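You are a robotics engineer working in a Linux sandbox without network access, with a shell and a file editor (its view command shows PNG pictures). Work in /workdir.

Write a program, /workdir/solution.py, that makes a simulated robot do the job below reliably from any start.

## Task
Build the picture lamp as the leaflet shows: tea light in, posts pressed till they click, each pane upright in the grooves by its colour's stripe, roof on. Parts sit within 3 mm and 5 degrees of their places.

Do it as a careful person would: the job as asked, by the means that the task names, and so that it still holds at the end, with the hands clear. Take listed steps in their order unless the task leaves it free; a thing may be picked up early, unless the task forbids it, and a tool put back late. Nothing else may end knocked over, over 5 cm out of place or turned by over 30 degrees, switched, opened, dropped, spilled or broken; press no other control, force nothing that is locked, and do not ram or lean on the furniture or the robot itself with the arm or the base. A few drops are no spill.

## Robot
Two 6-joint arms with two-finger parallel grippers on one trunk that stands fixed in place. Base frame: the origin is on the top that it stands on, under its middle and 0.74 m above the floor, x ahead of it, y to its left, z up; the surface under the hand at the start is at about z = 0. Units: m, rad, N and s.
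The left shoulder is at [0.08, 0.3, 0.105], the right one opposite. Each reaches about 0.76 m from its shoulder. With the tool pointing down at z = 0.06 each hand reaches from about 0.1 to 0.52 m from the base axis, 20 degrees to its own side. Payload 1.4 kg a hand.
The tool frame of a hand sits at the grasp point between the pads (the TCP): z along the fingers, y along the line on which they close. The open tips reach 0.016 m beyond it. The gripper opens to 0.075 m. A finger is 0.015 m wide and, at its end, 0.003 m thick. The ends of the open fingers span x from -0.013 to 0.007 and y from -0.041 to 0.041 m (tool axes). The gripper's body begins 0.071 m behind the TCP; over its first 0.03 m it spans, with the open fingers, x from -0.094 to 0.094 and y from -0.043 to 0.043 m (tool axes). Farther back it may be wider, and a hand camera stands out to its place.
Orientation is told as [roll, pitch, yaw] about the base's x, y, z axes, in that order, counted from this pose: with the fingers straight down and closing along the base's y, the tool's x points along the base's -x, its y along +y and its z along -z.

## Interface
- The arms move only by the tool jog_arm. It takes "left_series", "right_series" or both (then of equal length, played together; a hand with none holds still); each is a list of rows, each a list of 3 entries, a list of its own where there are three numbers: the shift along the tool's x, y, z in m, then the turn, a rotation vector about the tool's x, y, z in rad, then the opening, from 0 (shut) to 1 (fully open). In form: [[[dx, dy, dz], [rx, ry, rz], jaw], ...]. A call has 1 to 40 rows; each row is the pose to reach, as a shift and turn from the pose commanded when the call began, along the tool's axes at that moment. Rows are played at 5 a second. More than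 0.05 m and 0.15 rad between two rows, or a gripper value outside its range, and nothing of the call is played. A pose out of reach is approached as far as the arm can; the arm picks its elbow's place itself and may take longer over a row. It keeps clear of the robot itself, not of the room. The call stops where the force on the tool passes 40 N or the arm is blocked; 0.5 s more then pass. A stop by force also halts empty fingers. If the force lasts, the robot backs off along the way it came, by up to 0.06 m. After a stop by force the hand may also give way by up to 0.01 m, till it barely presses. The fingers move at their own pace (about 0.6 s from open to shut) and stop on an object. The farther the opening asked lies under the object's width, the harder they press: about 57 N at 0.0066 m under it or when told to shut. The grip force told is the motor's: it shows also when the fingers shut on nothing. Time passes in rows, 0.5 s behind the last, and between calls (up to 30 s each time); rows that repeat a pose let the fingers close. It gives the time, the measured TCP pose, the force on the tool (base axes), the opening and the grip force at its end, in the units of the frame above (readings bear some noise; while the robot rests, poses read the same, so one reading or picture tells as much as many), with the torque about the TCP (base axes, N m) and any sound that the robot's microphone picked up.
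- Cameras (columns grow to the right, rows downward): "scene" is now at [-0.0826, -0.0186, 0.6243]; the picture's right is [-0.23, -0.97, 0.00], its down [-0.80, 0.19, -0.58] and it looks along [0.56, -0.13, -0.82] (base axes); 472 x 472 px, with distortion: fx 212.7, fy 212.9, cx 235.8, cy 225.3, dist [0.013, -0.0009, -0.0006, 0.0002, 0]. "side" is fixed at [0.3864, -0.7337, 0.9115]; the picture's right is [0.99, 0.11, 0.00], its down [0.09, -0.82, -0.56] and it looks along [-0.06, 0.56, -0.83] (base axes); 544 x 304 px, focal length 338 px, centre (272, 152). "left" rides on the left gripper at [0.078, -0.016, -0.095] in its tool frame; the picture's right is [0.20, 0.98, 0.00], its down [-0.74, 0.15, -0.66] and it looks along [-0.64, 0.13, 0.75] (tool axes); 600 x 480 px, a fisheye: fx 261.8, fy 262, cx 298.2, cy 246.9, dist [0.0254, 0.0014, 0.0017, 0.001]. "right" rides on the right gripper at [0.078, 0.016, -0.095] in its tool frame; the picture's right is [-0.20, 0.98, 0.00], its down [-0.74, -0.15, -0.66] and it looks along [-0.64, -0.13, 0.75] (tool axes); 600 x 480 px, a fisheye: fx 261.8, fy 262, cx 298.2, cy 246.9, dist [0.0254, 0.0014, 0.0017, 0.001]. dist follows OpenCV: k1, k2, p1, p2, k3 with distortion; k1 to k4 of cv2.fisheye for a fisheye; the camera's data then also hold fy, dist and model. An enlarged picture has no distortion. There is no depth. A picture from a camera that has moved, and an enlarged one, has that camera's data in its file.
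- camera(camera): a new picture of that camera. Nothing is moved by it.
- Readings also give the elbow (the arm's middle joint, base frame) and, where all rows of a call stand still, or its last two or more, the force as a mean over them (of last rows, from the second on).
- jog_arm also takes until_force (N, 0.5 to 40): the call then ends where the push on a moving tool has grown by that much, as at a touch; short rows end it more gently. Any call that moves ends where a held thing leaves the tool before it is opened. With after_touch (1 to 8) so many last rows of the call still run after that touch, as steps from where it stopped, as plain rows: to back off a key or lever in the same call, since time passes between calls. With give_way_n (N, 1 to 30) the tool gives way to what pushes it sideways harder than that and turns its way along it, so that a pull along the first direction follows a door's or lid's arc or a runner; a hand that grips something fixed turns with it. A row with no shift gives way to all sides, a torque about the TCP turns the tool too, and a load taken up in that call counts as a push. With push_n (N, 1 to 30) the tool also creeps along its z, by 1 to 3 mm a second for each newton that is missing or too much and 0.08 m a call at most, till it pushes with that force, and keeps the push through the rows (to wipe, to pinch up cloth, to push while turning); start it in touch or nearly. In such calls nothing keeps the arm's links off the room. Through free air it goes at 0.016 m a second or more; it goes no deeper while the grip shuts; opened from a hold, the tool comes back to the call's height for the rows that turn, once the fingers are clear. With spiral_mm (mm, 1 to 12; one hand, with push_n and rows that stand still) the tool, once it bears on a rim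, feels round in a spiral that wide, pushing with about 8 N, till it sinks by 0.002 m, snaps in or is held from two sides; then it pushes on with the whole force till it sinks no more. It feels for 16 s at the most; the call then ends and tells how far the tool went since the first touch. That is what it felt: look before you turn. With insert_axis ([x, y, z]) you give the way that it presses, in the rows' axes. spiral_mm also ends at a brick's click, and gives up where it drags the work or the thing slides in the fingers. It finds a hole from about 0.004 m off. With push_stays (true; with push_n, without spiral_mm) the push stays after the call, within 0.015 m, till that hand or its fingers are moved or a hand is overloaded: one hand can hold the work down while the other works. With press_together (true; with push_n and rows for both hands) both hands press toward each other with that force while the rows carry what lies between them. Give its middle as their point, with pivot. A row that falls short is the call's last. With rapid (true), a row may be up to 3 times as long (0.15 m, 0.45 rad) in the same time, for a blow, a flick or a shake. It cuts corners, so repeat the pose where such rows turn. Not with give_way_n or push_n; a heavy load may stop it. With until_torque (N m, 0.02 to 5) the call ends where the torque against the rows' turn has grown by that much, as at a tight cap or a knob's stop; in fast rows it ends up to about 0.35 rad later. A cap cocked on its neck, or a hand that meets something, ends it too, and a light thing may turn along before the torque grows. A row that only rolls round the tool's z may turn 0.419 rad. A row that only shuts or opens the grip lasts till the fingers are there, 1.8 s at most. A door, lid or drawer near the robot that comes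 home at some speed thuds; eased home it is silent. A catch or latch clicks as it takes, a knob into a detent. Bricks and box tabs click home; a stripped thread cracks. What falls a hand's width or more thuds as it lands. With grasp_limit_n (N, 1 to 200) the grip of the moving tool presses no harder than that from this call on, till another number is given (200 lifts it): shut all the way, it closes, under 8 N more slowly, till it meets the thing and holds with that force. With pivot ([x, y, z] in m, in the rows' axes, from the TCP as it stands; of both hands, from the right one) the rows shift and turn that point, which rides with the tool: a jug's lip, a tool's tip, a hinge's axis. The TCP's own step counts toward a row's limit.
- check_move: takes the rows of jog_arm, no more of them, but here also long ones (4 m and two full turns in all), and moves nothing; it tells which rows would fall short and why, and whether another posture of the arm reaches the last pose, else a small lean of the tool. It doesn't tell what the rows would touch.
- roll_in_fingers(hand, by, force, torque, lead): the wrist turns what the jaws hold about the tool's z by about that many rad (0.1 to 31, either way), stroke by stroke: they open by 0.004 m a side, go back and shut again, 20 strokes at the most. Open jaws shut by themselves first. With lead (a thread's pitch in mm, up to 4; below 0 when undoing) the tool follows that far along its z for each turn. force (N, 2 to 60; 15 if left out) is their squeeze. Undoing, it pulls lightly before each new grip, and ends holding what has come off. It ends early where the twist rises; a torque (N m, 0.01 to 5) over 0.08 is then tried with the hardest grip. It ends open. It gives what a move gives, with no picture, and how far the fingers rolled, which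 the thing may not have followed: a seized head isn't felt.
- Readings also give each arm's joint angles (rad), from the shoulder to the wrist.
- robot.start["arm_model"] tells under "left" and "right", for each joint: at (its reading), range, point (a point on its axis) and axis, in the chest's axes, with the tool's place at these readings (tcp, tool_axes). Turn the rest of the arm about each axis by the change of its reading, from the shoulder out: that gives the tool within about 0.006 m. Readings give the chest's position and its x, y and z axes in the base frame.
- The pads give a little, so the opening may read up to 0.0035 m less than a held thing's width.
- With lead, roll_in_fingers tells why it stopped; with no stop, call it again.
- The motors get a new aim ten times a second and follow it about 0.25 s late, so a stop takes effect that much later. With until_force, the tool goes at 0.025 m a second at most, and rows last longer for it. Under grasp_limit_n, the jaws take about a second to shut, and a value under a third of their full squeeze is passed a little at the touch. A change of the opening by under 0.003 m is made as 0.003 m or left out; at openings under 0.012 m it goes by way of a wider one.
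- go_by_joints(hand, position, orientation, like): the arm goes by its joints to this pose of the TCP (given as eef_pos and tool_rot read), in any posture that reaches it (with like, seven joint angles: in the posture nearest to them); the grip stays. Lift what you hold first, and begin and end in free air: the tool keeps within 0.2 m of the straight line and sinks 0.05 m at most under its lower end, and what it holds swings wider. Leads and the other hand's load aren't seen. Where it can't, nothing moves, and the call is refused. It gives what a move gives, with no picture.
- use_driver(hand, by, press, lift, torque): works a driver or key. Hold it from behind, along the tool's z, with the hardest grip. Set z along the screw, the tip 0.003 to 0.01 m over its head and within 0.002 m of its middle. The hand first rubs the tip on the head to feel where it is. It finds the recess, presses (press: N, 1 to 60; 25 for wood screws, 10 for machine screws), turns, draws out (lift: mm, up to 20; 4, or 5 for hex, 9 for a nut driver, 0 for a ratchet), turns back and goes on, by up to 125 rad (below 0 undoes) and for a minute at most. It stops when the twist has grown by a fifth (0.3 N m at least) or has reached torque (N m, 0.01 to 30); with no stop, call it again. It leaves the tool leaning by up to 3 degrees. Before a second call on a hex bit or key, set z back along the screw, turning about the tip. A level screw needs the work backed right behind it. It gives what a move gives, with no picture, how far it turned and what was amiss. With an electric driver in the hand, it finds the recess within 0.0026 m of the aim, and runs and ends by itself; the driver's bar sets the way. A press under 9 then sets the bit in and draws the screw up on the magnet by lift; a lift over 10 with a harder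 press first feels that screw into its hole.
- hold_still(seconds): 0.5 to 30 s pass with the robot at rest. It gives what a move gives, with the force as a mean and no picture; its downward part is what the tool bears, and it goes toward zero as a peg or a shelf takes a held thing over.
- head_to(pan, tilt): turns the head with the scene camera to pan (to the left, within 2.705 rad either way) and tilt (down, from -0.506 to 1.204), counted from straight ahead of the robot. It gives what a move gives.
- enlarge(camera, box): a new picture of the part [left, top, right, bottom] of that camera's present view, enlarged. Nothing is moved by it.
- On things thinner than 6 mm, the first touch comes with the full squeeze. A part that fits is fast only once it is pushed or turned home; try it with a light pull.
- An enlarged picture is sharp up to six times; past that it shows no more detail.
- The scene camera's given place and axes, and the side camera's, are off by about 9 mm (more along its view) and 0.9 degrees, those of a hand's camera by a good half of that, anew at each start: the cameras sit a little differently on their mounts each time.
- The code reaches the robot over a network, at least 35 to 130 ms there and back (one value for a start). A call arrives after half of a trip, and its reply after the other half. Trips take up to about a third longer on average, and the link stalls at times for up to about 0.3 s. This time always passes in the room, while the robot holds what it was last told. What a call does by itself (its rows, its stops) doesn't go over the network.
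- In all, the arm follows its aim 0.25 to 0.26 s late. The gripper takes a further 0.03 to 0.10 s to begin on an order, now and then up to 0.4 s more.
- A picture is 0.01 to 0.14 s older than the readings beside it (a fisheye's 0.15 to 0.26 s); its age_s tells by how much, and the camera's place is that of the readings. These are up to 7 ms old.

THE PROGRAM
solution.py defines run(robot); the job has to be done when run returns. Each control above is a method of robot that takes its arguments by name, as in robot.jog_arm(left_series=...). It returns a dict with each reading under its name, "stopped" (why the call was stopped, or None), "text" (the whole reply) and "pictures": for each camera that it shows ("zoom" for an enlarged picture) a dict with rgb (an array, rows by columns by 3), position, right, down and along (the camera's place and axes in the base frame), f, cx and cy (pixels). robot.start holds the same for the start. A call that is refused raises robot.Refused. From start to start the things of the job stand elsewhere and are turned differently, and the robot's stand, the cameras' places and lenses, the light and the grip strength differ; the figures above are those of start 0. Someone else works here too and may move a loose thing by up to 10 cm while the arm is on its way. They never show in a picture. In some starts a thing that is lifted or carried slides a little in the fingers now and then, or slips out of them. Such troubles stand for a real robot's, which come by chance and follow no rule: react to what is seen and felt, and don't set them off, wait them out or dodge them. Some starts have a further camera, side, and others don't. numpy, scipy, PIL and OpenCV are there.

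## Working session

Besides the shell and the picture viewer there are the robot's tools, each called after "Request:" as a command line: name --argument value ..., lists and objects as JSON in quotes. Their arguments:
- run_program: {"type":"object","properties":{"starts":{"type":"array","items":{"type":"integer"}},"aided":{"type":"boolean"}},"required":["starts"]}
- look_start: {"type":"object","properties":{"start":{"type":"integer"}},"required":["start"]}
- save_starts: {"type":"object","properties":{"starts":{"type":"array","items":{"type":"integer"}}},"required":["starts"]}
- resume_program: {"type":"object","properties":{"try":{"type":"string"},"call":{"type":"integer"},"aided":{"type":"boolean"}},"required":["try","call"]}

Start 0 reads:
time_s: 0.0
left_eef_pos: [0.3979, 0.2974, 0.132]
left_tool_rot: [-0.005, -0.001, 0.006]
left_force: [-0.7, 0.0, 0.7]
left_wrist_torque: [0.01, 0.01, -0.05]
left_opening: 0.075
left_grasp_force: 0.1
left_joint angles: [0.003, 0.435, 0.0, 1.267, 1.44, 1.566, 0.009]
left_elbow: [0.1908, 0.299, 0.3451]
right_eef_pos: [0.1731, -0.5347, 0.1313]
right_tool_rot: [-0.009, 0.006, -0.005]
right_force: [-0.4, -0.5, 0.3]
right_wrist_torque: [-0.02, 0.04, 0.03]
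right_opening: 0.075
right_grasp_force: 0.1
right_joint angles: [-0.976, 0.035, 0.0, 1.766, 1.335, 1.58, -0.97]
right_elbow: [0.076, -0.3241, 0.3691]
chest position: [-0.0002, -0.0, 0.105]
chest axes: [[1.0, 0.0, 0.0], [0.0, 1.0, 0.0], [0.0, 0.0, 1.0]]
head pan, tilt: [-0.236, 0.958]
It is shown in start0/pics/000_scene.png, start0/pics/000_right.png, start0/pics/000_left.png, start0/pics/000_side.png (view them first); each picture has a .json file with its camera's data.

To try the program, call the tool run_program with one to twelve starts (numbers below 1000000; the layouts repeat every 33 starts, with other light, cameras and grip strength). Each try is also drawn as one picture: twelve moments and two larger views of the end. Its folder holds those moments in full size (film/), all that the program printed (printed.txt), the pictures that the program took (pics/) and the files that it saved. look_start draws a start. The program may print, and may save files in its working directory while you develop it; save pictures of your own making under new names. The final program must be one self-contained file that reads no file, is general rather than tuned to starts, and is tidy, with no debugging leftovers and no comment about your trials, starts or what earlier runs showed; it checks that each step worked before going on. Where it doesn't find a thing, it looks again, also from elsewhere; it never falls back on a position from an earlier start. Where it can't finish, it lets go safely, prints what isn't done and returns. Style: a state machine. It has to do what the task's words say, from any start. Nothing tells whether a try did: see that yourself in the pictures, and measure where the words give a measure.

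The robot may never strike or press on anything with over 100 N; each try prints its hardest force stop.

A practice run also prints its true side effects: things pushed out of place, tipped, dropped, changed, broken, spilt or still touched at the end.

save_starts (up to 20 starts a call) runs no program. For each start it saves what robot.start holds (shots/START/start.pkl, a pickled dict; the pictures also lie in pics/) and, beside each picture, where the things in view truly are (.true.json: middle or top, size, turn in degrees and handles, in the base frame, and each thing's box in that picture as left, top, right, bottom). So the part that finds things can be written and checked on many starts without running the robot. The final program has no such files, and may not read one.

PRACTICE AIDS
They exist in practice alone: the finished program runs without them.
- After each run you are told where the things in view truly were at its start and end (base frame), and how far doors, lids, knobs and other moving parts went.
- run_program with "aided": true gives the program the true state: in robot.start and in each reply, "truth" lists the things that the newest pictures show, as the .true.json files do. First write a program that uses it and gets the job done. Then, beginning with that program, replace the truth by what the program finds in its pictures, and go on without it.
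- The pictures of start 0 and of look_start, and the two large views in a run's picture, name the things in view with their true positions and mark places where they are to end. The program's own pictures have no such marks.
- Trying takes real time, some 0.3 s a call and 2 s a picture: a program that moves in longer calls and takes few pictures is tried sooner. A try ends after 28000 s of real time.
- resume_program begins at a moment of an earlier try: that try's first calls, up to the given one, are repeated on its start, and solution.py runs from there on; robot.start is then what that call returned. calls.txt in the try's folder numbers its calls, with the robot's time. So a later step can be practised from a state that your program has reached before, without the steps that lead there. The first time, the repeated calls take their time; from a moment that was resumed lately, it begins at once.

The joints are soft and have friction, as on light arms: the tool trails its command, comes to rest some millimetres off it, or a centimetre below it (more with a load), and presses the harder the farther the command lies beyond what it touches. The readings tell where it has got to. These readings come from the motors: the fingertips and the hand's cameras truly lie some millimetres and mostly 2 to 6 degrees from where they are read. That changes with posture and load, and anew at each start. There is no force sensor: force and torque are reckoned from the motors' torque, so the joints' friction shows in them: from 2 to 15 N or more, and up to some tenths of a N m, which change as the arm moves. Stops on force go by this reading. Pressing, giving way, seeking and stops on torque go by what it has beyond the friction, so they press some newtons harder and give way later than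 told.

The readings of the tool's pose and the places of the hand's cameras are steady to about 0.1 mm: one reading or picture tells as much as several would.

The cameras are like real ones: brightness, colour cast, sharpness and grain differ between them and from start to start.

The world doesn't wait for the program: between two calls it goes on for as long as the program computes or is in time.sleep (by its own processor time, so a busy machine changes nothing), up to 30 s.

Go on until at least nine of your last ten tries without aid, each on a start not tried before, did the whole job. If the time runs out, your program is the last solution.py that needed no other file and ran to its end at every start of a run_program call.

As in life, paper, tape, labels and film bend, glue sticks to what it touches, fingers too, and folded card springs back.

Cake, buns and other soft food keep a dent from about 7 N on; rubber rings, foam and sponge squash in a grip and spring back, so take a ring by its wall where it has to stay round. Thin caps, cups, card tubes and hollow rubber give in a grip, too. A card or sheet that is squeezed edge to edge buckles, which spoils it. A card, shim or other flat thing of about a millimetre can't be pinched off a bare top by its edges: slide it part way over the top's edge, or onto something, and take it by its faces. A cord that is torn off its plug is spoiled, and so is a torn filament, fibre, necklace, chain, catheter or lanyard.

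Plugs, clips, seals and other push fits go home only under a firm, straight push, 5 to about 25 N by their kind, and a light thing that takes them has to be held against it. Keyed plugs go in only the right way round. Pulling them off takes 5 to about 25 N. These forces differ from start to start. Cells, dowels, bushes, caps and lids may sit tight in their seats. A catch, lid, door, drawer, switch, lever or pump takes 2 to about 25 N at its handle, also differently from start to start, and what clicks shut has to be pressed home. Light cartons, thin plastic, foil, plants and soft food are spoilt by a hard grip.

```bash
cd /workdir; ls -laR . | head -60; cat start0/pics/*.json; nproc; free -g; python3 -c "import cv2, scipy, numpy; print(cv2.__version__, scipy.__version__, numpy.__version__)"
```

```text
.:
total 16
drwxr-xr-x  4 agent agent 4096 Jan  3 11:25 .
drwxr-xr-x 22 root  root  4096 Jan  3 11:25 ..
drwxr-xr-x  2 agent agent 4096 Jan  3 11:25 pics
drwxr-xr-x  3 agent agent 4096 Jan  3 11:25 start0

./pics:
total 8
drwxr-xr-x 2 agent agent 4096 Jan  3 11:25 .
drwxr-xr-x 4 agent agent 4096 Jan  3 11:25 ..

./start0:
total 12
drwxr-xr-x 3 agent agent 4096 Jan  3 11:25 .
drwxr-xr-x 4 agent agent 4096 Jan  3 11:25 ..
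drwxr-xr-x 2 agent agent 4096 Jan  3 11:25 pics

./start0/pics:
total 1216
drwxr-xr-x 2 agent agent   4096 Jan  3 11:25 .
drwxr-xr-x 3 agent agent   4096 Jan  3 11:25 ..
-rw-r--r-- 1 agent agent    273 Jan  1  1970 000_left.json
-rw-r--r-- 1 agent agent 271292 Jan  1  1970 000_left.png
-rw-r--r-- 1 agent agent    272 Jan  1  1970 000_right.json
-rw-r--r-- 1 agent agent 320509 Jan  1  1970 000_right.png
-rw-r--r-- 1 agent agent    279 Jan  1  1970 000_scene.json
-rw-r--r-- 1 agent agent 359227 Jan  1  1970 000_scene.png
-rw-r--r-- 1 agent agent    197 Jan  1  1970 000_side.json
-rw-r--r-- 1 agent agent 258754 Jan  1  1970 000_side.png
{"position": [0.3202, 0.2824, 0.2267], "right": [-0.2076, 0.9782, -0.0067], "down": [0.7366, 0.1608, 0.6569], "along": [0.6437, 0.1314, -0.7539], "f": 261.8, "cx": 298.2, "cy": 246.9, "fy": 262.0, "dist": [0.0254, 0.0014, 0.0017, 0.001], "model": "fisheye", "age_s": 0.194}{"position": [0.0949, -0.5165, 0.226], "right": [0.2086, 0.978, -0.0101], "down": [0.7405, -0.1513, 0.6548], "along": [0.6388, -0.144, -0.7558], "f": 261.8, "cx": 298.2, "cy": 246.9, "fy": 262.0, "dist": [0.0254, 0.0014, 0.0017, 0.001], "model": "fisheye", "age_s": 0.179}{"position": [-0.0826, -0.0186, 0.6243], "right": [-0.2334, -0.9724, 0.0], "down": [-0.7953, 0.1909, -0.5754], "along": [0.5595, -0.1343, -0.8179], "f": 212.7, "cx": 235.8, "cy": 225.3, "fy": 212.9, "dist": [0.013, -0.0009, -0.0006, 0.0002, 0], "model": "radial", "age_s": 0.131}{"position": [0.3864, -0.7337, 0.9115], "right": [0.9937, 0.1121, 0.0], "down": [0.0925, -0.8199, -0.565], "along": [-0.0634, 0.5614, -0.8251], "f": 338.1, "cx": 272.0, "cy": 152.0, "age_s": 0.131}2
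               total        used        free      shared  buff/cache   available
Mem:               3           0           3           0           0           3
Swap:              0           0           0
4.12.0 1.16.1 2.3.5
```

View /workdir/start0/pics/000_scene.png

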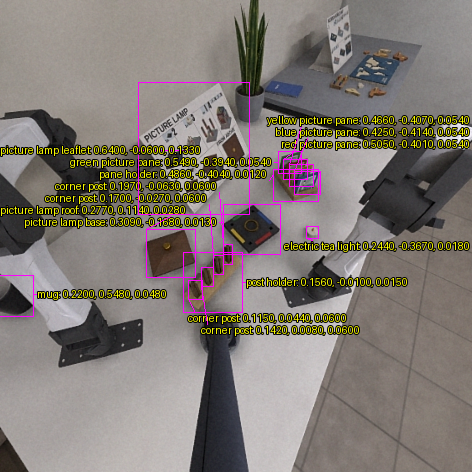

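View /workdir/start0/pics/000_right.png

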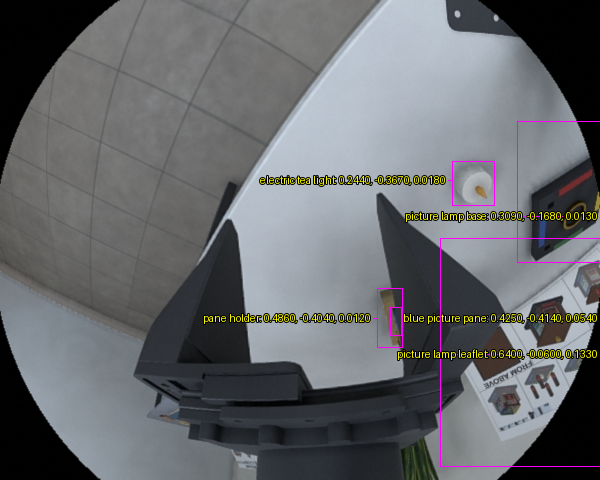

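View /workdir/start0/pics/000_left.png

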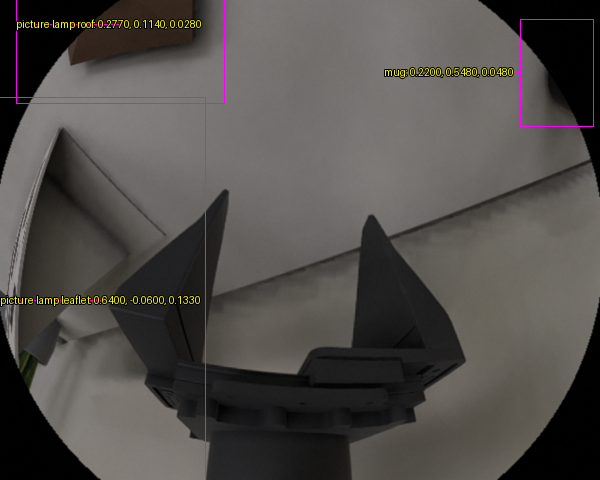

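View /workdir/start0/pics/000_side.png

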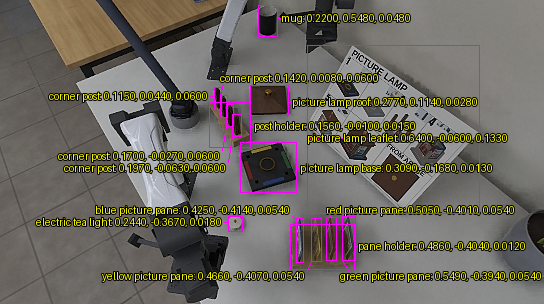

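Request:
save_starts --starts '[0,1,2,3,4,5,6,7,8,9,10,11,12,13,14,15,16,17,18,19]'

```text
shots/0: start.pkl, pics/000_scene.true.json, pics/000_right.true.json, pics/000_left.true.json, pics/000_side.true.json
shots/1: start.pkl, pics/000_scene.true.json, pics/000_right.true.json, pics/000_left.true.json, pics/000_side.true.json
shots/2: start.pkl, pics/000_scene.true.json, pics/000_right.true.json, pics/000_left.true.json, pics/000_side.true.json
shots/3: start.pkl, pics/000_scene.true.json, pics/000_right.true.json, pics/000_left.true.json, pics/000_side.true.json
shots/4: start.pkl, pics/000_scene.true.json, pics/000_right.true.json, pics/000_left.true.json, pics/000_side.true.json
shots/5: start.pkl, pics/000_scene.true.json, pics/000_right.true.json, pics/000_left.true.json, pics/000_side.true.json
shots/6: start.pkl, pics/000_scene.true.json, pics/000_right.true.json, pics/000_left.true.json, pics/000_side.true.json
shots/7: start.pkl, pics/000_scene.true.json, pics/000_right.true.json, pics/000_left.true.json, pics/000_side.true.json
shots/8: start.pkl, pics/000_scene.true.json, pics/000_right.true.json, pics/000_left.true.json, pics/000_side.true.json
shots/9: start.pkl, pics/000_scene.true.json, pics/000_right.true.json, pics/000_left.true.json, pics/000_side.true.json
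shots/10: start.pkl, pics/000_scene.true.json, pics/000_right.true.json, pics/000_left.true.json, pics/000_side.true.json
shots/11: start.pkl, pics/000_scene.true.json, pics/000_right.true.json, pics/000_left.true.json, pics/000_side.true.json
shots/12: start.pkl, pics/000_scene.true.json, pics/000_right.true.json, pics/000_left.true.json, pics/000_side.true.json
shots/13: start.pkl, pics/000_scene.true.json, pics/000_right.true.json, pics/000_left.true.json, pics/000_side.true.json
shots/14: start.pkl, pics/000_scene.true.json, pics/000_right.true.json, pics/000_left.true.json, pics/000_side.true.json
shots/15: start.pkl, pics/000_scene.true.json, pics/000_right.true.json, pics/000_left.true.json, pics/000_side.true.json
shots/16: start.pkl, pics/000_scene.true.json, pics/000_right.true.json, pics/000_left.true.json, pics/000_side.true.json
shots/17: start.pkl, pics/000_scene.true.json, pics/000_right.true.json, pics/000_left.true.json, pics/000_side.true.json
shots/18: start.pkl, pics/000_scene.true.json, pics/000_right.true.json, pics/000_left.true.json, pics/000_side.true.json
shots/19: start.pkl, pics/000_scene.true.json, pics/000_right.true.json, pics/000_left.true.json, pics/000_side.true.json
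```

```bash
cd /workdir; ls -R shots/0 shots/1; cat shots/0/pics/*scene.true.json; python3 -c "
import pickle
d=pickle.load(open('shots/0/start.pkl','rb'))
for k,v in d.items():
    if k=='pictures':
        for c,p in v.items(): print(c,{a:(b.shape if hasattr(b,'shape') and b.size>10 else b) for a,b in p.items()})
    else: print(k,':',v)
"
```

```text
shots/0:
pics
start.pkl

shots/0/pics:
000_left.json
000_left.png
000_left.true.json
000_right.json
000_right.png
000_right.true.json
000_scene.json
000_scene.png
000_scene.true.json
000_side.json
000_side.png
000_side.true.json

shots/1:
pics
start.pkl

shots/1/pics:
000_left.json
000_left.png
000_left.true.json
000_right.json
000_right.png
000_right.true.json
000_scene.json
000_scene.png
000_scene.true.json
000_side.json
000_side.png
000_side.true.json
{"time_s": 0.0, "things": [{"name": "picture lamp base", "centre": [0.309, -0.168, 0.013], "size": [0.14, 0.14, 0.025], "yaw": -65.0, "tilt": 0, "foot_top_z": [0.0, 0.025], "box": [223, 204, 280, 254]}, {"name": "electric tea light", "centre": [0.244, -0.367, 0.018], "size": [0.038, 0.038, 0.036], "yaw": 19.0, "tilt": 0, "foot_top_z": [0.0, 0.036], "box": [306, 226, 318, 238]}, {"name": "red picture pane", "centre": [0.505, -0.401, 0.054], "size": [0.087, 0.003, 0.098], "yaw": -81.0, "tilt": 2, "foot_top_z": [0.005, 0.103], "box": [283, 159, 307, 179]}, {"name": "blue picture pane", "centre": [0.425, -0.414, 0.054], "size": [0.087, 0.003, 0.098], "yaw": -81.0, "tilt": 2, "foot_top_z": [0.005, 0.103], "box": [294, 171, 320, 194]}, {"name": "green picture pane", "centre": [0.549, -0.394, 0.054], "size": [0.087, 0.003, 0.098], "yaw": -81.0, "tilt": 2, "foot_top_z": [0.005, 0.103], "box": [278, 151, 301, 173]}, {"name": "yellow picture pane", "centre": [0.466, -0.407, 0.054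], "size": [0.087, 0.003, 0.098], "yaw": -81.0, "tilt": 2, "foot_top_z": [0.005, 0.103], "box": [289, 164, 313, 186]}, {"name": "picture lamp roof", "centre": [0.277, 0.114, 0.028], "size": [0.132, 0.132, 0.056], "yaw": -81.0, "tilt": 0, "foot_top_z": [0.0, 0.056], "box": [146, 229, 195, 277]}, {"name": "corner post", "centre": [0.115, 0.044, 0.06], "size": [0.016, 0.016, 0.11], "yaw": -52.0, "tilt": 0, "foot_top_z": [0.005, 0.115], "box": [188, 280, 202, 299]}, {"name": "corner post", "centre": [0.142, 0.008, 0.06], "size": [0.016, 0.016, 0.11], "yaw": -52.0, "tilt": 0, "foot_top_z": [0.005, 0.115], "box": [201, 267, 213, 286]}, {"name": "corner post", "centre": [0.17, -0.027, 0.06], "size": [0.016, 0.016, 0.11], "yaw": -52.0, "tilt": 0, "foot_top_z": [0.005, 0.115], "box": [213, 255, 223, 274]}, {"name": "corner post", "centre": [0.197, -0.063, 0.06], "size": [0.016, 0.016, 0.11], "yaw": -52.0, "tilt": 0, "foot_top_z": [0.005, 0.115], "box": [223, 244, 232, 264]}, {"name": "mug", "centre": [0.22, 0.548, 0.048], "size": [0.116, 0.078, 0.095], "yaw": 93.0, "tilt": 0, "foot_top_z": [0.0, 0.095], "handles": [[0.217, 0.602, 0.056]], "box": [-14, 275, 33, 316]}, {"name": "pane holder", "centre": [0.486, -0.404, 0.012], "size": [0.11, 0.16, 0.024], "yaw": -81.0, "tilt": 0, "foot_top_z": [0.0, 0.024], "box": [273, 169, 318, 201]}, {"name": "post holder", "centre": [0.156, -0.01, 0.015], "size": [0.19, 0.06, 0.03], "yaw": -52.0, "tilt": 0, "foot_top_z": [0.0, 0.03], "box": [183, 252, 242, 312]}, {"name": "picture lamp leaflet", "centre": [0.64, -0.06, 0.133], "size": [0.42, 0.193, 0.265], "yaw": -44.0, "tilt": 0, "foot_top_z": [0.0, 0.265], "box": [138, 82, 249, 214]}]}stopped : None
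text : time_s: 0.0
left_eef_pos: [0.3979, 0.2974, 0.132]
left_tool_rot: [-0.005, -0.001, 0.006]
left_force: [-0.7, 0.0, 0.7]
left_wrist_torque: [0.01, 0.01, -0.05]
left_opening: 0.075
left_grasp_force: 0.1
left_joint angles: [0.003, 0.435, 0.0, 1.267, 1.44, 1.566, 0.009]
left_elbow: [0.1908, 0.299, 0.3451]
right_eef_pos: [0.1731, -0.5347, 0.1313]
right_tool_rot: [-0.009, 0.006, -0.005]
right_force: [-0.4, -0.5, 0.3]
right_wrist_torque: [-0.02, 0.04, 0.03]
right_opening: 0.075
right_grasp_force: 0.1
right_joint angles: [-0.976, 0.035, 0.0, 1.766, 1.335, 1.58, -0.97]
right_elbow: [0.076, -0.3241, 0.3691]
chest position: [-0.0002, -0.0, 0.105]
chest axes: [[1.0, 0.0, 0.0], [0.0, 1.0, 0.0], [0.0, 0.0, 1.0]]
head pan, tilt: [-0.236, 0.958]
time_s : 0.0
left_eef_pos : [0.3979, 0.2974, 0.132]
left_tool_rot : [-0.005, -0.001, 0.006]
left_force : [-0.7, 0.0, 0.7]
left_wrist_torque : [0.01, 0.01, -0.05]
left_opening : 0.075
left_grasp_force : 0.1
left_joint angles : [0.003, 0.435, 0.0, 1.267, 1.44, 1.566, 0.009]
left_elbow : [0.1908, 0.299, 0.3451]
right_eef_pos : [0.1731, -0.5347, 0.1313]
right_tool_rot : [-0.009, 0.006, -0.005]
right_force : [-0.4, -0.5, 0.3]
right_wrist_torque : [-0.02, 0.04, 0.03]
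right_opening : 0.075
right_grasp_force : 0.1
right_joint angles : [-0.976, 0.035, 0.0, 1.766, 1.335, 1.58, -0.97]
right_elbow : [0.076, -0.3241, 0.3691]
chest position : [-0.0002, -0.0, 0.105]
chest axes : [[1.0, 0.0, 0.0], [0.0, 1.0, 0.0], [0.0, 0.0, 1.0]]
head pan, tilt : [-0.236, 0.958]
scene {'position': array([-0.0826, -0.0186,  0.6243]), 'right': array([-0.2334, -0.9724,  0.    ]), 'down': array([-0.7953,  0.1909, -0.5754]), 'along': array([ 0.5595, -0.1343, -0.8179]), 'f': 212.7, 'cx': 235.8, 'cy': 225.3, 'fy': 212.9, 'dist': array([ 0.013 , -0.0009, -0.0006,  0.0002,  0.    ]), 'model': 'radial', 'age_s': 0.131, 'rgb': (472, 472, 3)}
right {'position': array([ 0.0949, -0.5165,  0.226 ]), 'right': array([ 0.2086,  0.978 , -0.0101]), 'down': array([ 0.7405, -0.1513,  0.6548]), 'along': array([ 0.6388, -0.144 , -0.7558]), 'f': 261.8, 'cx': 298.2, 'cy': 246.9, 'fy': 262.0, 'dist': array([0.0254, 0.0014, 0.0017, 0.001 ]), 'model': 'fisheye', 'age_s': 0.179, 'rgb': (480, 600, 3)}
left {'position': array([0.3202, 0.2824, 0.2267]), 'right': array([-0.2076,  0.9782, -0.0067]), 'down': array([0.7366, 0.1608, 0.6569]), 'along': array([ 0.6437,  0.1314, -0.7539]), 'f': 261.8, 'cx': 298.2, 'cy': 246.9, 'fy': 262.0, 'dist': array([0.0254, 0.0014, 0.0017, 0.001 ]), 'model': 'fisheye', 'age_s': 0.194, 'rgb': (480, 600, 3)}
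side {'position': array([ 0.3864, -0.7337,  0.9115]), 'right': array([0.9937, 0.1121, 0.    ]), 'down': array([ 0.0925, -0.8199, -0.565 ]), 'along': array([-0.0634,  0.5614, -0.8251]), 'f': 338.1, 'cx': 272.0, 'cy': 152.0, 'age_s': 0.131, 'rgb': (304, 544, 3)}
arm_model : {'left': {'at': [0.00401, 0.43389, 0.0, 1.26676, 1.43955, 1.56504, 0.00925], 'range': [[-2.58309, 3.01942], [-1.53589, 2.05949], [0.0, 0.0], [0.03491, 3.05433], [-1.53589, 1.53589], [0.03491, 3.10669], [-2.05949, 2.05949]], 'point': [[0.06, 0.3, -0.0409], [0.08, 0.2999, 0.0], [0.08, 0.2999, 0.0], [0.191, 0.2995, 0.2396], [0.4417, 0.2984, 0.2673], [0.4813, 0.2983, 0.1934], [0.4419, 0.2983, 0.158]], 'axis': [[0.0, 0.0, -1.0], [0.004, 1.0, 0.0], [0.0, 0.0, 0.0], [0.004, 1.0, 0.0], [0.004, 1.0, 0.0], [1.0, -0.004, 0.0013], [-0.0013, 0.0057, 1.0]], 'slides': [False, False, False, False, False, False, False], 'tcp': [0.398, 0.2973, 0.027], 'tool_axes': [[-1.0, -0.0053, -0.0013], [-0.0053, 1.0, -0.0057], [0.0013, -0.0057, -1.0]]}, 'right': {'at': [-0.97616, 0.03491, 0.0, 1.7661, 1.3357, 1.57952, -0.97075], 'range': [[-2.58309, 3.01942], [-1.53589, 2.05949], [0.0, 0.0], [0.03491, 3.05433], [-1.53589, 1.53589], [0.03491, 3.10669], [-2.05949, 2.05949]], 'point': [[0.06, -0.3, -0.0409], [0.0712, -0.3166, 0.0], [0.0712, -0.3166, 0.0], [0.0764, -0.3242, 0.2639], [0.2177, -0.5331, 0.2664], [0.24, -0.5661, 0.1925], [0.2177, -0.5337, 0.1571]], 'axis': [[0.0, 0.0, 1.0], [0.8283, 0.5603, 0.0], [0.0, 0.0, 0.0], [0.8283, 0.5603, 0.0], [0.8283, 0.5603, 0.0], [-0.5603, 0.8283, -0.0047], [-0.0046, -0.0088, -1.0]], 'slides': [False, False, False, False, False, False, False], 'tcp': [0.1731, -0.5346, 0.0263], 'tool_axes': [[-1.0, 0.0054, 0.0045], [0.0053, 0.9999, -0.0088], [-0.0046, -0.0088, -1.0]]}}
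```

Request:
save_starts --starts '[20,21,22,23,24,25,26,27,28,29,30,31,32]'

```text
shots/20: start.pkl, pics/000_scene.true.json, pics/000_right.true.json, pics/000_left.true.json, pics/000_side.true.json
shots/21: start.pkl, pics/000_scene.true.json, pics/000_right.true.json, pics/000_left.true.json, pics/000_side.true.json
shots/22: start.pkl, pics/000_scene.true.json, pics/000_right.true.json, pics/000_left.true.json, pics/000_side.true.json
shots/23: start.pkl, pics/000_scene.true.json, pics/000_right.true.json, pics/000_left.true.json, pics/000_side.true.json
shots/24: start.pkl, pics/000_scene.true.json, pics/000_right.true.json, pics/000_left.true.json, pics/000_side.true.json
shots/25: start.pkl, pics/000_scene.true.json, pics/000_right.true.json, pics/000_left.true.json, pics/000_side.true.json
shots/26: start.pkl, pics/000_scene.true.json, pics/000_right.true.json, pics/000_left.true.json, pics/000_side.true.json
shots/27: start.pkl, pics/000_scene.true.json, pics/000_right.true.json, pics/000_left.true.json, pics/000_side.true.json
shots/28: start.pkl, pics/000_scene.true.json, pics/000_right.true.json, pics/000_left.true.json, pics/000_side.true.json
shots/29: start.pkl, pics/000_scene.true.json, pics/000_right.true.json, pics/000_left.true.json, pics/000_side.true.json
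shots/30: start.pkl, pics/000_scene.true.json, pics/000_right.true.json, pics/000_left.true.json, pics/000_side.true.json
shots/31: start.pkl, pics/000_scene.true.json, pics/000_right.true.json, pics/000_left.true.json, pics/000_side.true.json
shots/32: start.pkl, pics/000_scene.true.json, pics/000_right.true.json, pics/000_left.true.json, pics/000_side.true.json
```

```bash
cd /workdir; mkdir -p dev out; cat > dev/summ.py <<'E'
import json,glob,pickle,numpy as np
for s in range(33):
    d=pickle.load(open(f'shots/{s}/start.pkl','rb'))
    th={}
    for f in glob.glob(f'shots/{s}/pics/*.true.json'):
        for t in json.load(open(f))['things']:
            th[(t['name'],tuple(t['centre']))]=t
    o=[]
    for n in ['picture lamp base','electric tea light','picture lamp roof','pane holder','post holder','picture lamp leaflet']:
        for k,t in th.items():
            if k[0]==n: o.append('%s(%.2f,%.2f,%d,z%.3f)'%(n.replace('picture lamp ','').replace('electric ','')[:4],t['centre'][0],t['centre'][1],t['yaw'],t['foot_top_z'][0]))
    ex=[ (k[0],k[1][:2]) for k in th if not any(w in k[0] for w in ['picture','post','pane','tea light'])]
    print(s,' '.join(o),'S' if 'side' in d['pictures'] else '-',ex)
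E
python3 dev/summ.py
```

```text
0 base(0.31,-0.17,-65,z0.000) tea (0.24,-0.37,19,z0.000) roof(0.28,0.11,-81,z0.000) pane(0.49,-0.40,-81,z0.000) post(0.16,-0.01,-52,z0.000) leaf(0.64,-0.06,-44,z0.000) S [('mug', (0.22, 0.548))]
1 base(0.36,0.04,138,z0.000) tea (0.10,0.12,156,z0.000) roof(0.51,0.20,-172,z0.000) pane(0.23,-0.11,-145,z0.000) post(0.36,0.35,-108,z0.000) leaf(0.56,-0.17,-133,z0.000) S [('snake plant', (0.176, -0.595))]
2 base(0.39,0.32,164,z0.000) tea (0.14,0.27,175,z0.000) roof(0.46,0.65,-67,z0.000) pane(0.31,0.08,-96,z0.000) post(0.28,0.63,-131,z0.000) leaf(0.65,0.31,-94,z0.000) S [('snake plant', (0.598, -0.282))]
3 base(0.42,0.09,106,z0.000) tea (0.19,0.07,-37,z0.000) roof(0.43,0.32,-7,z0.000) pane(0.43,-0.23,-121,z0.000) post(0.25,0.29,-71,z0.000) leaf(0.68,0.15,-82,z0.000) S [('snake plant', (0.75, -0.493))]
4 base(0.48,-0.01,19,z0.000) tea (0.28,-0.08,170,z0.000) roof(0.41,0.20,-177,z0.000) pane(0.22,-0.19,-109,z0.000) post(0.22,0.15,-111,z0.000) leaf(0.71,-0.01,-96,z0.000) S [('snake plant', (0.622, -0.668)), ('mug', (0.774, 0.543))]
5 base(0.25,0.16,22,z0.000) tea (0.07,0.12,-166,z0.000) roof(0.50,0.14,-139,z0.000) pane(0.20,-0.16,-124,z0.000) post(0.45,0.30,-136,z0.000) leaf(0.51,-0.17,-142,z0.000) S [('snake plant', (0.026, -0.611))]
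6 base(0.38,-0.10,-75,z0.000) tea (0.26,-0.23,-130,z0.000) roof(0.44,0.14,-140,z0.000) pane(0.40,-0.30,-126,z0.000) post(0.20,0.14,-103,z0.000) leaf(0.64,-0.12,-100,z0.000) S [('snake plant', (0.635, -0.673)), ('mug', (0.779, 0.539))]
7 base(0.38,-0.01,-146,z0.000) tea (0.19,0.05,103,z0.000) roof(0.52,0.16,-90,z0.000) pane(0.17,-0.17,-110,z0.000) post(0.49,0.37,-156,z0.000) leaf(0.54,-0.15,-139,z0.000) S [('snake plant', (0.099, -0.568))]
8 base(0.46,-0.12,166,z0.000) tea (0.21,-0.07,149,z0.000) roof(0.50,0.16,6,z0.000) pane(0.21,-0.33,-84,z0.000) post(0.22,0.16,-92,z0.000) leaf(0.69,-0.11,-95,z0.000) S [('snake plant', (0.629, -0.655)), ('mug', (0.76, 0.558))]
9 base(0.23,-0.06,-132,z0.000) tea (0.33,-0.24,-134,z0.000) roof(0.43,0.12,-91,z0.000) pane(0.27,-0.41,-96,z0.000) post(0.21,0.18,-121,z0.000) leaf(0.66,-0.03,-93,z0.000) S [('mug', (0.75, 0.48))]
10 base(0.24,0.19,-31,z0.000) tea (0.18,0.01,68,z0.000) roof(0.59,0.20,70,z0.000) pane(0.19,-0.17,-117,z0.000) post(0.37,0.42,-130,z0.000) leaf(0.54,-0.20,-133,z0.000) S [('snake plant', (0.175, -0.59))]
11 base(0.26,0.14,110,z0.000) tea (0.16,-0.01,126,z0.000) roof(0.56,0.23,179,z0.000) pane(0.28,-0.13,-146,z0.000) post(0.38,0.38,-110,z0.000) leaf(0.56,-0.15,-130,z0.000) S [('snake plant', (0.2, -0.611))]
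12 base(0.34,0.03,148,z0.000) tea (0.15,-0.04,-37,z0.000) roof(0.46,0.30,-85,z0.000) pane(0.45,-0.21,-117,z0.000) post(0.25,0.26,-82,z0.000) leaf(0.72,0.13,-97,z0.000) S [('snake plant', (0.661, -0.556))]
13 base(0.36,0.02,20,z0.000) tea (0.17,0.08,46,z0.000) roof(0.55,0.15,-29,z0.000) pane(0.22,-0.17,-94,z0.000) post(0.42,0.27,-123,z0.000) leaf(0.60,-0.11,-134,z0.000) S [('snake plant', (0.203, -0.608))]
14 base(0.38,-0.00,126,z0.000) tea (0.26,0.15,-98,z0.000) roof(0.56,0.18,-69,z0.000) pane(0.20,-0.12,-157,z0.000) post(0.43,0.30,-167,z0.000) leaf(0.51,-0.18,-139,z0.000) S [('snake plant', (0.102, -0.557))]
15 base(0.39,0.05,32,z0.000) tea (0.28,0.15,-109,z0.000) roof(0.62,0.21,120,z0.000) pane(0.21,-0.12,-161,z0.000) post(0.46,0.27,-161,z0.000) leaf(0.63,-0.08,-142,z0.000) S [('snake plant', (0.091, -0.568))]
16 base(0.25,-0.23,-160,z0.000) tea (0.32,-0.40,-40,z0.000) roof(0.51,-0.00,-79,z0.000) pane(0.33,-0.55,-102,z0.000) post(0.25,0.05,-108,z0.000) leaf(0.64,-0.31,-85,z0.000) S [('mug', (0.714, 0.378))]
17 base(0.45,-0.15,-169,z0.000) tea (0.19,-0.15,92,z0.000) roof(0.44,0.17,142,z0.000) pane(0.41,-0.36,-88,z0.000) post(0.23,0.14,-105,z0.000) leaf(0.71,0.02,-86,z0.000) S [('mug', (0.676, 0.566))]
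18 base(0.22,-0.17,70,z0.000) tea (0.30,-0.33,23,z0.000) roof(0.36,0.05,24,z0.000) pane(0.46,-0.40,-51,z0.000) post(0.17,0.06,-84,z0.000) S [('mug', (0.683, 0.468))]
19 base(0.37,-0.10,-102,z0.000) tea (0.11,-0.12,173,z0.000) roof(0.40,0.19,177,z0.000) pane(0.42,-0.31,-95,z0.000) post(0.19,0.03,-93,z0.000) leaf(0.65,-0.22,-89,z0.000) S [('mug', (0.746, 0.449))]
20 base(0.32,0.24,-118,z0.000) tea (0.16,0.13,-164,z0.000) roof(0.40,0.51,123,z0.000) pane(0.24,0.00,-100,z0.000) post(0.20,0.51,-63,z0.000) leaf(0.59,0.31,-94,z0.000) S [('snake plant', (0.587, -0.324))]
21 base(0.38,-0.00,-34,z0.000) tea (0.23,0.08,83,z0.000) roof(0.61,0.16,-1,z0.000) pane(0.16,-0.02,-138,z0.000) post(0.40,0.20,-136,z0.000) leaf(0.58,-0.17,-137,z0.000) S [('snake plant', (0.115, -0.587))]
22 base(0.47,-0.02,2,z0.000) tea (0.17,-0.02,-116,z0.000) roof(0.43,0.32,42,z0.000) pane(0.41,-0.26,-120,z0.000) post(0.22,0.23,-118,z0.000) leaf(0.69,0.09,-79,z0.000) S []
23 base(0.27,0.26,-150,z0.000) tea (0.12,0.17,84,z0.000) roof(0.34,0.50,170,z0.000) pane(0.35,0.03,-81,z0.000) post(0.15,0.50,-72,z0.000) leaf(0.56,0.18,-94,z0.000) S [('snake plant', (0.567, -0.363))]
24 base(0.32,0.21,-175,z0.000) tea (0.14,0.09,-80,z0.000) roof(0.36,0.44,8,z0.000) pane(0.40,-0.01,-71,z0.000) post(0.14,0.55,-105,z0.000) leaf(0.57,0.30,-91,z0.000) S [('snake plant', (0.624, -0.346))]
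25 base(0.46,-0.07,-153,z0.000) tea (0.31,-0.16,-57,z0.000) roof(0.38,0.19,26,z0.000) pane(0.27,-0.39,-66,z0.000) post(0.21,0.15,-93,z0.000) S [('mug', (0.704, 0.562))]
26 base(0.20,0.07,97,z0.000) tea (0.14,-0.05,-45,z0.000) roof(0.49,0.11,-19,z0.000) pane(0.36,-0.16,-63,z0.000) post(0.34,0.23,-96,z0.000) leaf(0.70,0.09,-89,z0.000) S [('snake plant', (0.705, -0.578))]
27 base(0.22,-0.08,-112,z0.000) tea (0.15,-0.21,125,z0.000) roof(0.44,-0.07,21,z0.000) pane(0.36,-0.34,-76,z0.000) post(0.30,0.17,-130,z0.000) leaf(0.68,-0.10,-98,z0.000) S [('mug', (0.754, 0.446))]
28 base(0.29,0.27,81,z0.000) tea (0.16,0.27,-4,z0.000) roof(0.38,0.52,-134,z0.000) pane(0.19,-0.02,-116,z0.000) post(0.22,0.48,-84,z0.000) leaf(0.60,0.24,-94,z0.000) S [('snake plant', (0.55, -0.378))]
29 base(0.41,-0.14,66,z0.000) tea (0.24,-0.06,50,z0.000) roof(0.34,0.10,-116,z0.000) pane(0.25,-0.33,-96,z0.000) post(0.16,0.07,-99,z0.000) leaf(0.64,-0.07,-95,z0.000) S [('mug', (0.731, 0.492))]
30 base(0.37,-0.26,33,z0.000) tea (0.15,-0.26,157,z0.000) roof(0.49,0.03,72,z0.000) pane(0.31,-0.51,-94,z0.000) post(0.25,0.03,-54,z0.000) S [('mug', (0.706, 0.402))]
31 base(0.44,-0.22,37,z0.000) tea (0.14,-0.22,-71,z0.000) roof(0.45,0.02,-151,z0.000) pane(0.37,-0.44,-98,z0.000) post(0.18,-0.00,-53,z0.000) S [('mug', (0.691, 0.482))]
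32 base(0.39,-0.02,16,z0.000) tea (0.20,0.15,71,z0.000) roof(0.52,0.14,-116,z0.000) pane(0.16,-0.10,-100,z0.000) post(0.43,0.31,-135,z0.000) leaf(0.52,-0.22,-136,z0.000) S [('snake plant', (0.126, -0.618))]
```

```bash
cd /workdir; cat > dev/mont.py <<'E'
import pickle,numpy as np,cv2,sys
def mont(ims,c):
    h=max(i.shape[0] for i in ims);w=max(i.shape[1] for i in ims)
    r=(len(ims)+c-1)//c
    M=np.zeros((r*h,c*w,3),np.uint8)
    for k,i in enumerate(ims):
        M[k//c*h:k//c*h+i.shape[0],k%c*w:k%c*w+i.shape[1]]=i
    return M
if __name__=='__main__':
  for g in range(3):
    ims=[]
    for s in range(g*11,g*11+11):
        d=pickle.load(open(f'shots/{s}/start.pkl','rb'))
        im=d['pictures']['scene']['rgb'][:,:,::-1].copy()
        cv2.putText(im,str(s),(5,25),0,0.9,(0,0,255),2)
        ims.append(im)
    cv2.imwrite(f'out/m{g}.png',mont(ims,4))
E
python3 dev/mont.py; python3 -c "
import pickle
for s in range(33):
    d=pickle.load(open(f'shots/{s}/start.pkl','rb'))
    p=d['pictures']['scene']
    print(s,p['position'],p['rgb'].shape,p['f'],d['head pan, tilt'],d['left_eef_pos'],d['right_eef_pos'],d['chest position'],d['pictures']['left']['f'],d['pictures']['left']['rgb'].shape)
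"
```

```text
0 [-0.0826 -0.0186  0.6243] (472, 472, 3) 212.7 [-0.236, 0.958] [0.3979, 0.2974, 0.132] [0.1731, -0.5347, 0.1313] [-0.0002, -0.0, 0.105] 261.8 (480, 600, 3)
1 [-0.0782  0.0197  0.6266] (472, 472, 3) 232.4 [0.237, 0.909] [0.3986, 0.297, 0.1337] [0.3071, -0.2975, 0.1304] [-0.0, 0.0, 0.1052] 261.8 (480, 600, 3)
2 [-0.0793  0.038   0.6371] (472, 472, 3) 184.0 [0.44, 0.806] [0.3975, 0.2975, 0.1329] [0.3885, -0.2195, 0.1312] [0.0, -0.0, 0.1051] 261.8 (480, 600, 3)
3 [-0.0763  0.0131  0.6306] (472, 472, 3) 227.5 [0.155, 0.881] [0.3981, 0.2974, 0.1349] [0.398, -0.2977, 0.1309] [-0.0, -0.0001, 0.105] 261.8 (480, 600, 3)
4 [-0.0799  0.0055  0.6252] (472, 472, 3) 248.7 [0.07, 0.948] [0.3991, 0.2974, 0.1194] [0.3986, -0.2967, 0.1311] [-0.0001, -0.0002, 0.105] 261.8 (480, 600, 3)
5 [-0.0792  0.0069  0.6261] (472, 472, 3) 192.6 [0.086, 0.935] [0.2106, 0.5164, 0.1301] [0.2386, -0.4627, 0.1305] [0.0001, -0.0001, 0.105] 261.8 (480, 600, 3)
6 [-0.0866  0.002   0.6178] (472, 472, 3) 194.6 [0.026, 1.044] [0.399, 0.2974, 0.1314] [0.3989, -0.2969, 0.1311] [0.0002, -0.0002, 0.1052] 261.8 (480, 600, 3)
7 [-0.0894  0.0141  0.6165] (472, 472, 3) 193.9 [0.197, 1.061] [0.229, 0.5017, 0.1302] [0.2947, -0.3765, 0.1302] [-0.0001, 0.0001, 0.105] 261.8 (480, 600, 3)
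8 [-0.0779 -0.0179  0.6297] (472, 472, 3) 206.5 [-0.215, 0.892] [0.3985, 0.297, 0.1315] [0.3989, -0.2977, 0.131] [0.0002, -0.0002, 0.1049] 261.8 (480, 600, 3)
9 [-0.0954 -0.0141  0.6115] (472, 472, 3) 241.3 [-0.216, 1.134] [0.3993, 0.2972, 0.1319] [0.2116, -0.5136, 0.1313] [0.0002, 0.0001, 0.1052] 261.8 (480, 600, 3)
10 [-0.0886  0.0111  0.6167] (472, 472, 3) 243.7 [0.154, 1.058] [0.1737, 0.5325, 0.1192] [0.3007, -0.2413, 0.1301] [-0.0001, -0.0, 0.1051] 261.8 (480, 600, 3)
11 [-0.0814  0.0089  0.6237] (472, 472, 3) 213.2 [0.113, 0.965] [0.3973, 0.2973, 0.1332] [0.3054, -0.2971, 0.1307] [-0.0001, 0.0001, 0.1051] 261.8 (480, 600, 3)
12 [-0.0918  0.0013  0.6131] (472, 472, 3) 199.3 [0.019, 1.108] [0.3967, 0.2973, 0.1318] [0.3986, -0.2975, 0.1311] [0.0, -0.0, 0.1049] 261.8 (480, 600, 3)
13 [-0.0816 -0.0024  0.623 ] (472, 472, 3) 219.8 [-0.031, 0.974] [0.3987, 0.2967, 0.1347] [0.3063, -0.2977, 0.1303] [-0.0, -0.0001, 0.1049] 261.8 (480, 600, 3)
14 [-8.010e-02  1.000e-04  6.247e-01] (472, 472, 3) 246.5 [0.002, 0.953] [0.3987, 0.2975, 0.1306] [0.2397, -0.4626, 0.1301] [0.0, 0.0, 0.105] 261.8 (480, 600, 3)
15 [-0.0759 -0.004   0.63  ] (472, 472, 3) 243.8 [-0.047, 0.888] [0.3072, 0.2973, 0.1314] [0.3992, -0.2988, 0.1312] [-0.0001, -0.0, 0.1049] 261.8 (480, 600, 3)
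16 [-0.0787 -0.0377  0.6378] (472, 472, 3) 226.8 [-0.435, 0.799] [0.3987, 0.2973, 0.1318] [0.3994, -0.2976, 0.1308] [0.0, 0.0001, 0.105] 261.8 (480, 600, 3)
17 [-0.0726 -0.0201  0.6379] (472, 472, 3) 181.9 [-0.227, 0.798] [0.399, 0.2972, 0.133] [0.3973, -0.2974, 0.132] [-0.0, 0.0, 0.1053] 261.8 (480, 600, 3)
18 [-0.089  -0.0323  0.6225] (472, 472, 3) 181.4 [-0.428, 0.981] [0.3992, 0.2971, 0.1331] [0.1769, -0.5335, 0.1322] [-0.0, -0.0002, 0.1049] 261.8 (480, 600, 3)
19 [-0.0749 -0.0073  0.6317] (472, 472, 3) 185.3 [-0.086, 0.869] [0.3975, 0.2972, 0.1324] [0.3989, -0.2969, 0.1309] [0.0002, 0.0001, 0.1052] 261.8 (480, 600, 3)
20 [-0.0884  0.0401  0.6273] (472, 472, 3) 189.3 [0.511, 0.922] [0.3983, 0.2977, 0.1316] [0.3883, -0.2193, 0.1311] [0.0001, -0.0001, 0.1051] 261.8 (480, 600, 3)
21 [-0.0804  0.0025  0.6243] (472, 472, 3) 234.2 [0.031, 0.958] [0.3989, 0.2969, 0.1312] [0.307, -0.298, 0.1306] [-0.0002, -0.0, 0.105] 261.8 (480, 600, 3)
22 [-0.0784  0.0055  0.627 ] (472, 472, 3) 219.3 [0.068, 0.925] [0.3992, 0.2972, 0.1206] [0.3987, -0.2977, 0.131] [-0.0001, -0.0001, 0.1052] 261.8 (480, 600, 3)
23 [-0.0909  0.0423  0.6261] (472, 472, 3) 223.2 [0.548, 0.937] [0.3981, 0.2972, 0.1333] [0.3878, -0.2196, 0.1323] [-0.0001, -0.0001, 0.1052] 261.8 (480, 600, 3)
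24 [-0.0907  0.0455  0.6284] (472, 472, 3) 187.5 [0.581, 0.908] [0.3988, 0.2976, 0.1355] [0.3973, -0.2978, 0.1301] [-0.0001, -0.0, 0.105] 261.8 (480, 600, 3)
25 [-0.0755 -0.0228  0.6346] (472, 472, 3) 190.5 [-0.262, 0.836] [0.3984, 0.2975, 0.1317] [0.2284, -0.5036, 0.1312] [-0.0001, 0.0, 0.105] 261.8 (480, 600, 3)
26 [-0.0768  0.0078  0.6292] (472, 472, 3) 240.6 [0.093, 0.897] [0.3981, 0.2968, 0.1317] [0.4, -0.2973, 0.1304] [0.0, -0.0001, 0.1051] 261.8 (480, 600, 3)
27 [-0.0722 -0.0043  0.6352] (472, 472, 3) 185.8 [-0.051, 0.827] [0.3977, 0.2972, 0.1332] [0.3981, -0.2977, 0.131] [0.0, 0.0, 0.1048] 261.8 (480, 600, 3)
28 [-0.0949  0.0385  0.62  ] (472, 472, 3) 206.3 [0.534, 1.012] [0.399, 0.2978, 0.1317] [0.3889, -0.219, 0.1313] [-0.0, -0.0, 0.1049] 261.8 (480, 600, 3)
29 [-0.0965 -0.0121  0.6103] (472, 472, 3) 186.8 [-0.188, 1.152] [0.3995, 0.2972, 0.1161] [0.399, -0.2975, 0.1309] [-0.0, -0.0, 0.105] 261.8 (480, 600, 3)
30 [-0.0789 -0.0303  0.6332] (472, 472, 3) 201.2 [-0.358, 0.852] [0.3971, 0.2973, 0.1348] [0.1587, -0.5397, 0.1319] [0.0, -0.0002, 0.105] 261.8 (480, 600, 3)
31 [-0.0814 -0.0257  0.628 ] (472, 472, 3) 211.2 [-0.316, 0.913] [0.3989, 0.2974, 0.1224] [0.1612, -0.5371, 0.1313] [0.0, -0.0, 0.105] 261.8 (480, 600, 3)
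32 [-0.085   0.0124  0.6204] (472, 472, 3) 241.2 [0.164, 1.007] [0.399, 0.2975, 0.1315] [0.2993, -0.242, 0.1305] [0.0, -0.0, 0.1052] 261.8 (480, 600, 3)
```

View /workdir/out/m0.png

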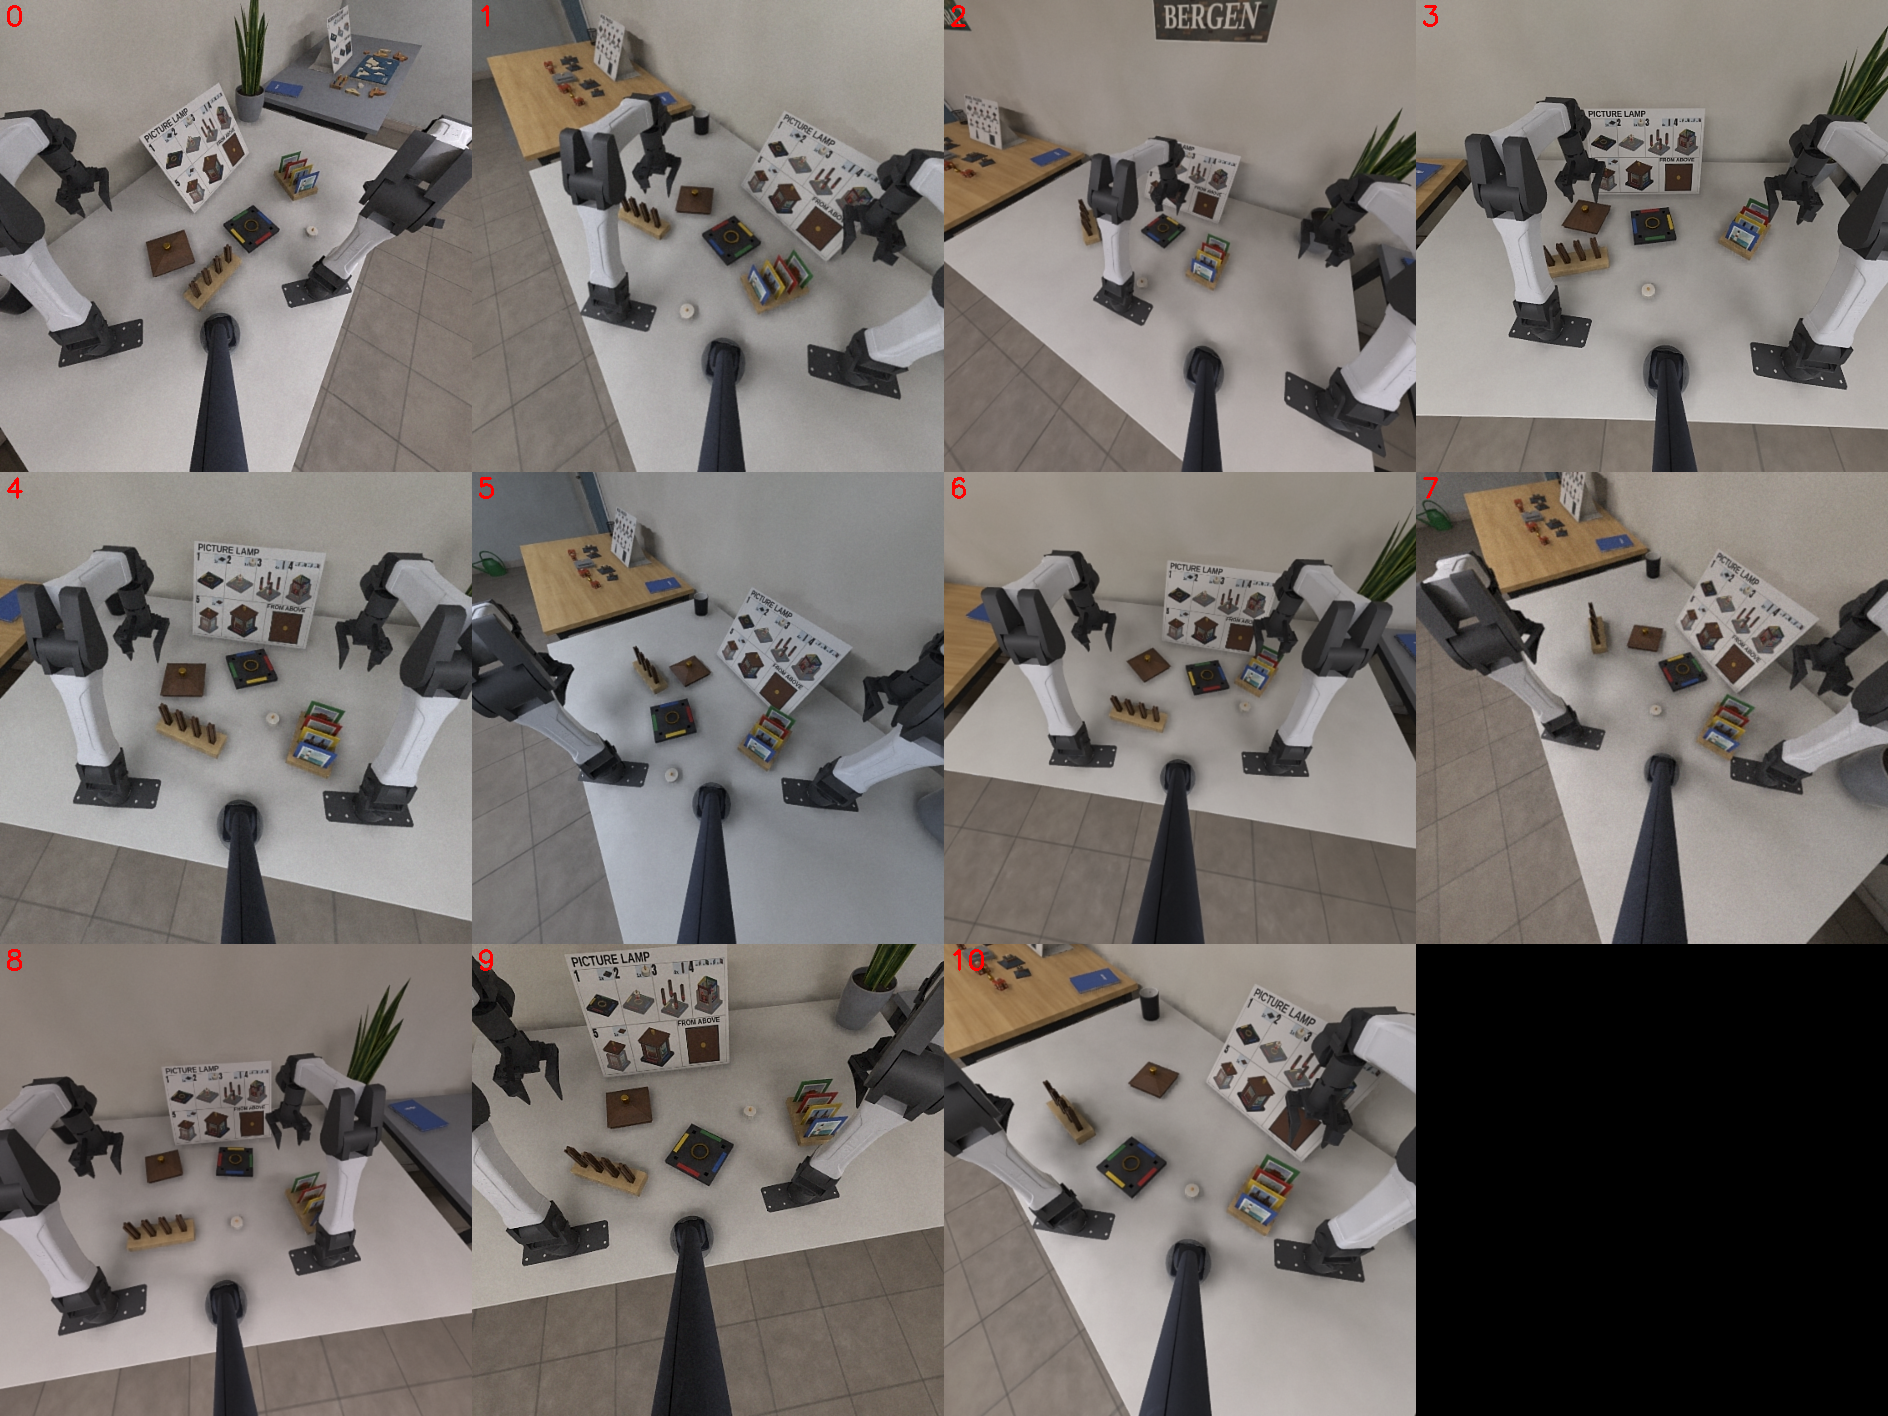

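```bash
cd /workdir; cat > solution.py <<'E'
import numpy as np
def run(robot):
    for t in robot.start['truth']['things'] if isinstance(robot.start['truth'],dict) else robot.start['truth']:
        print(t)
    r=robot.enlarge(camera='scene',box=[80,0,270,140])
    print(r['text']); print({k:v for k,v in r['pictures']['zoom'].items() if k!='rgb'}, r['pictures']['zoom']['rgb'].shape)
    robot.enlarge(camera='scene',box=[90,0,180,75])
    robot.enlarge(camera='scene',box=[170,0,260,75])
    robot.enlarge(camera='scene',box=[95,65,185,135])
    robot.enlarge(camera='scene',box=[170,65,260,135])
    robot.enlarge(camera='scene',box=[185,170,265,250])
    robot.enlarge(camera='scene',box=[85,185,185,260])
    robot.enlarge(camera='scene',box=[305,125,385,205])
    robot.enlarge(camera='scene',box=[120,130,195,195])
    robot.enlarge(camera='scene',box=[255,145,300,190])
E
```

```text
(no output)
```

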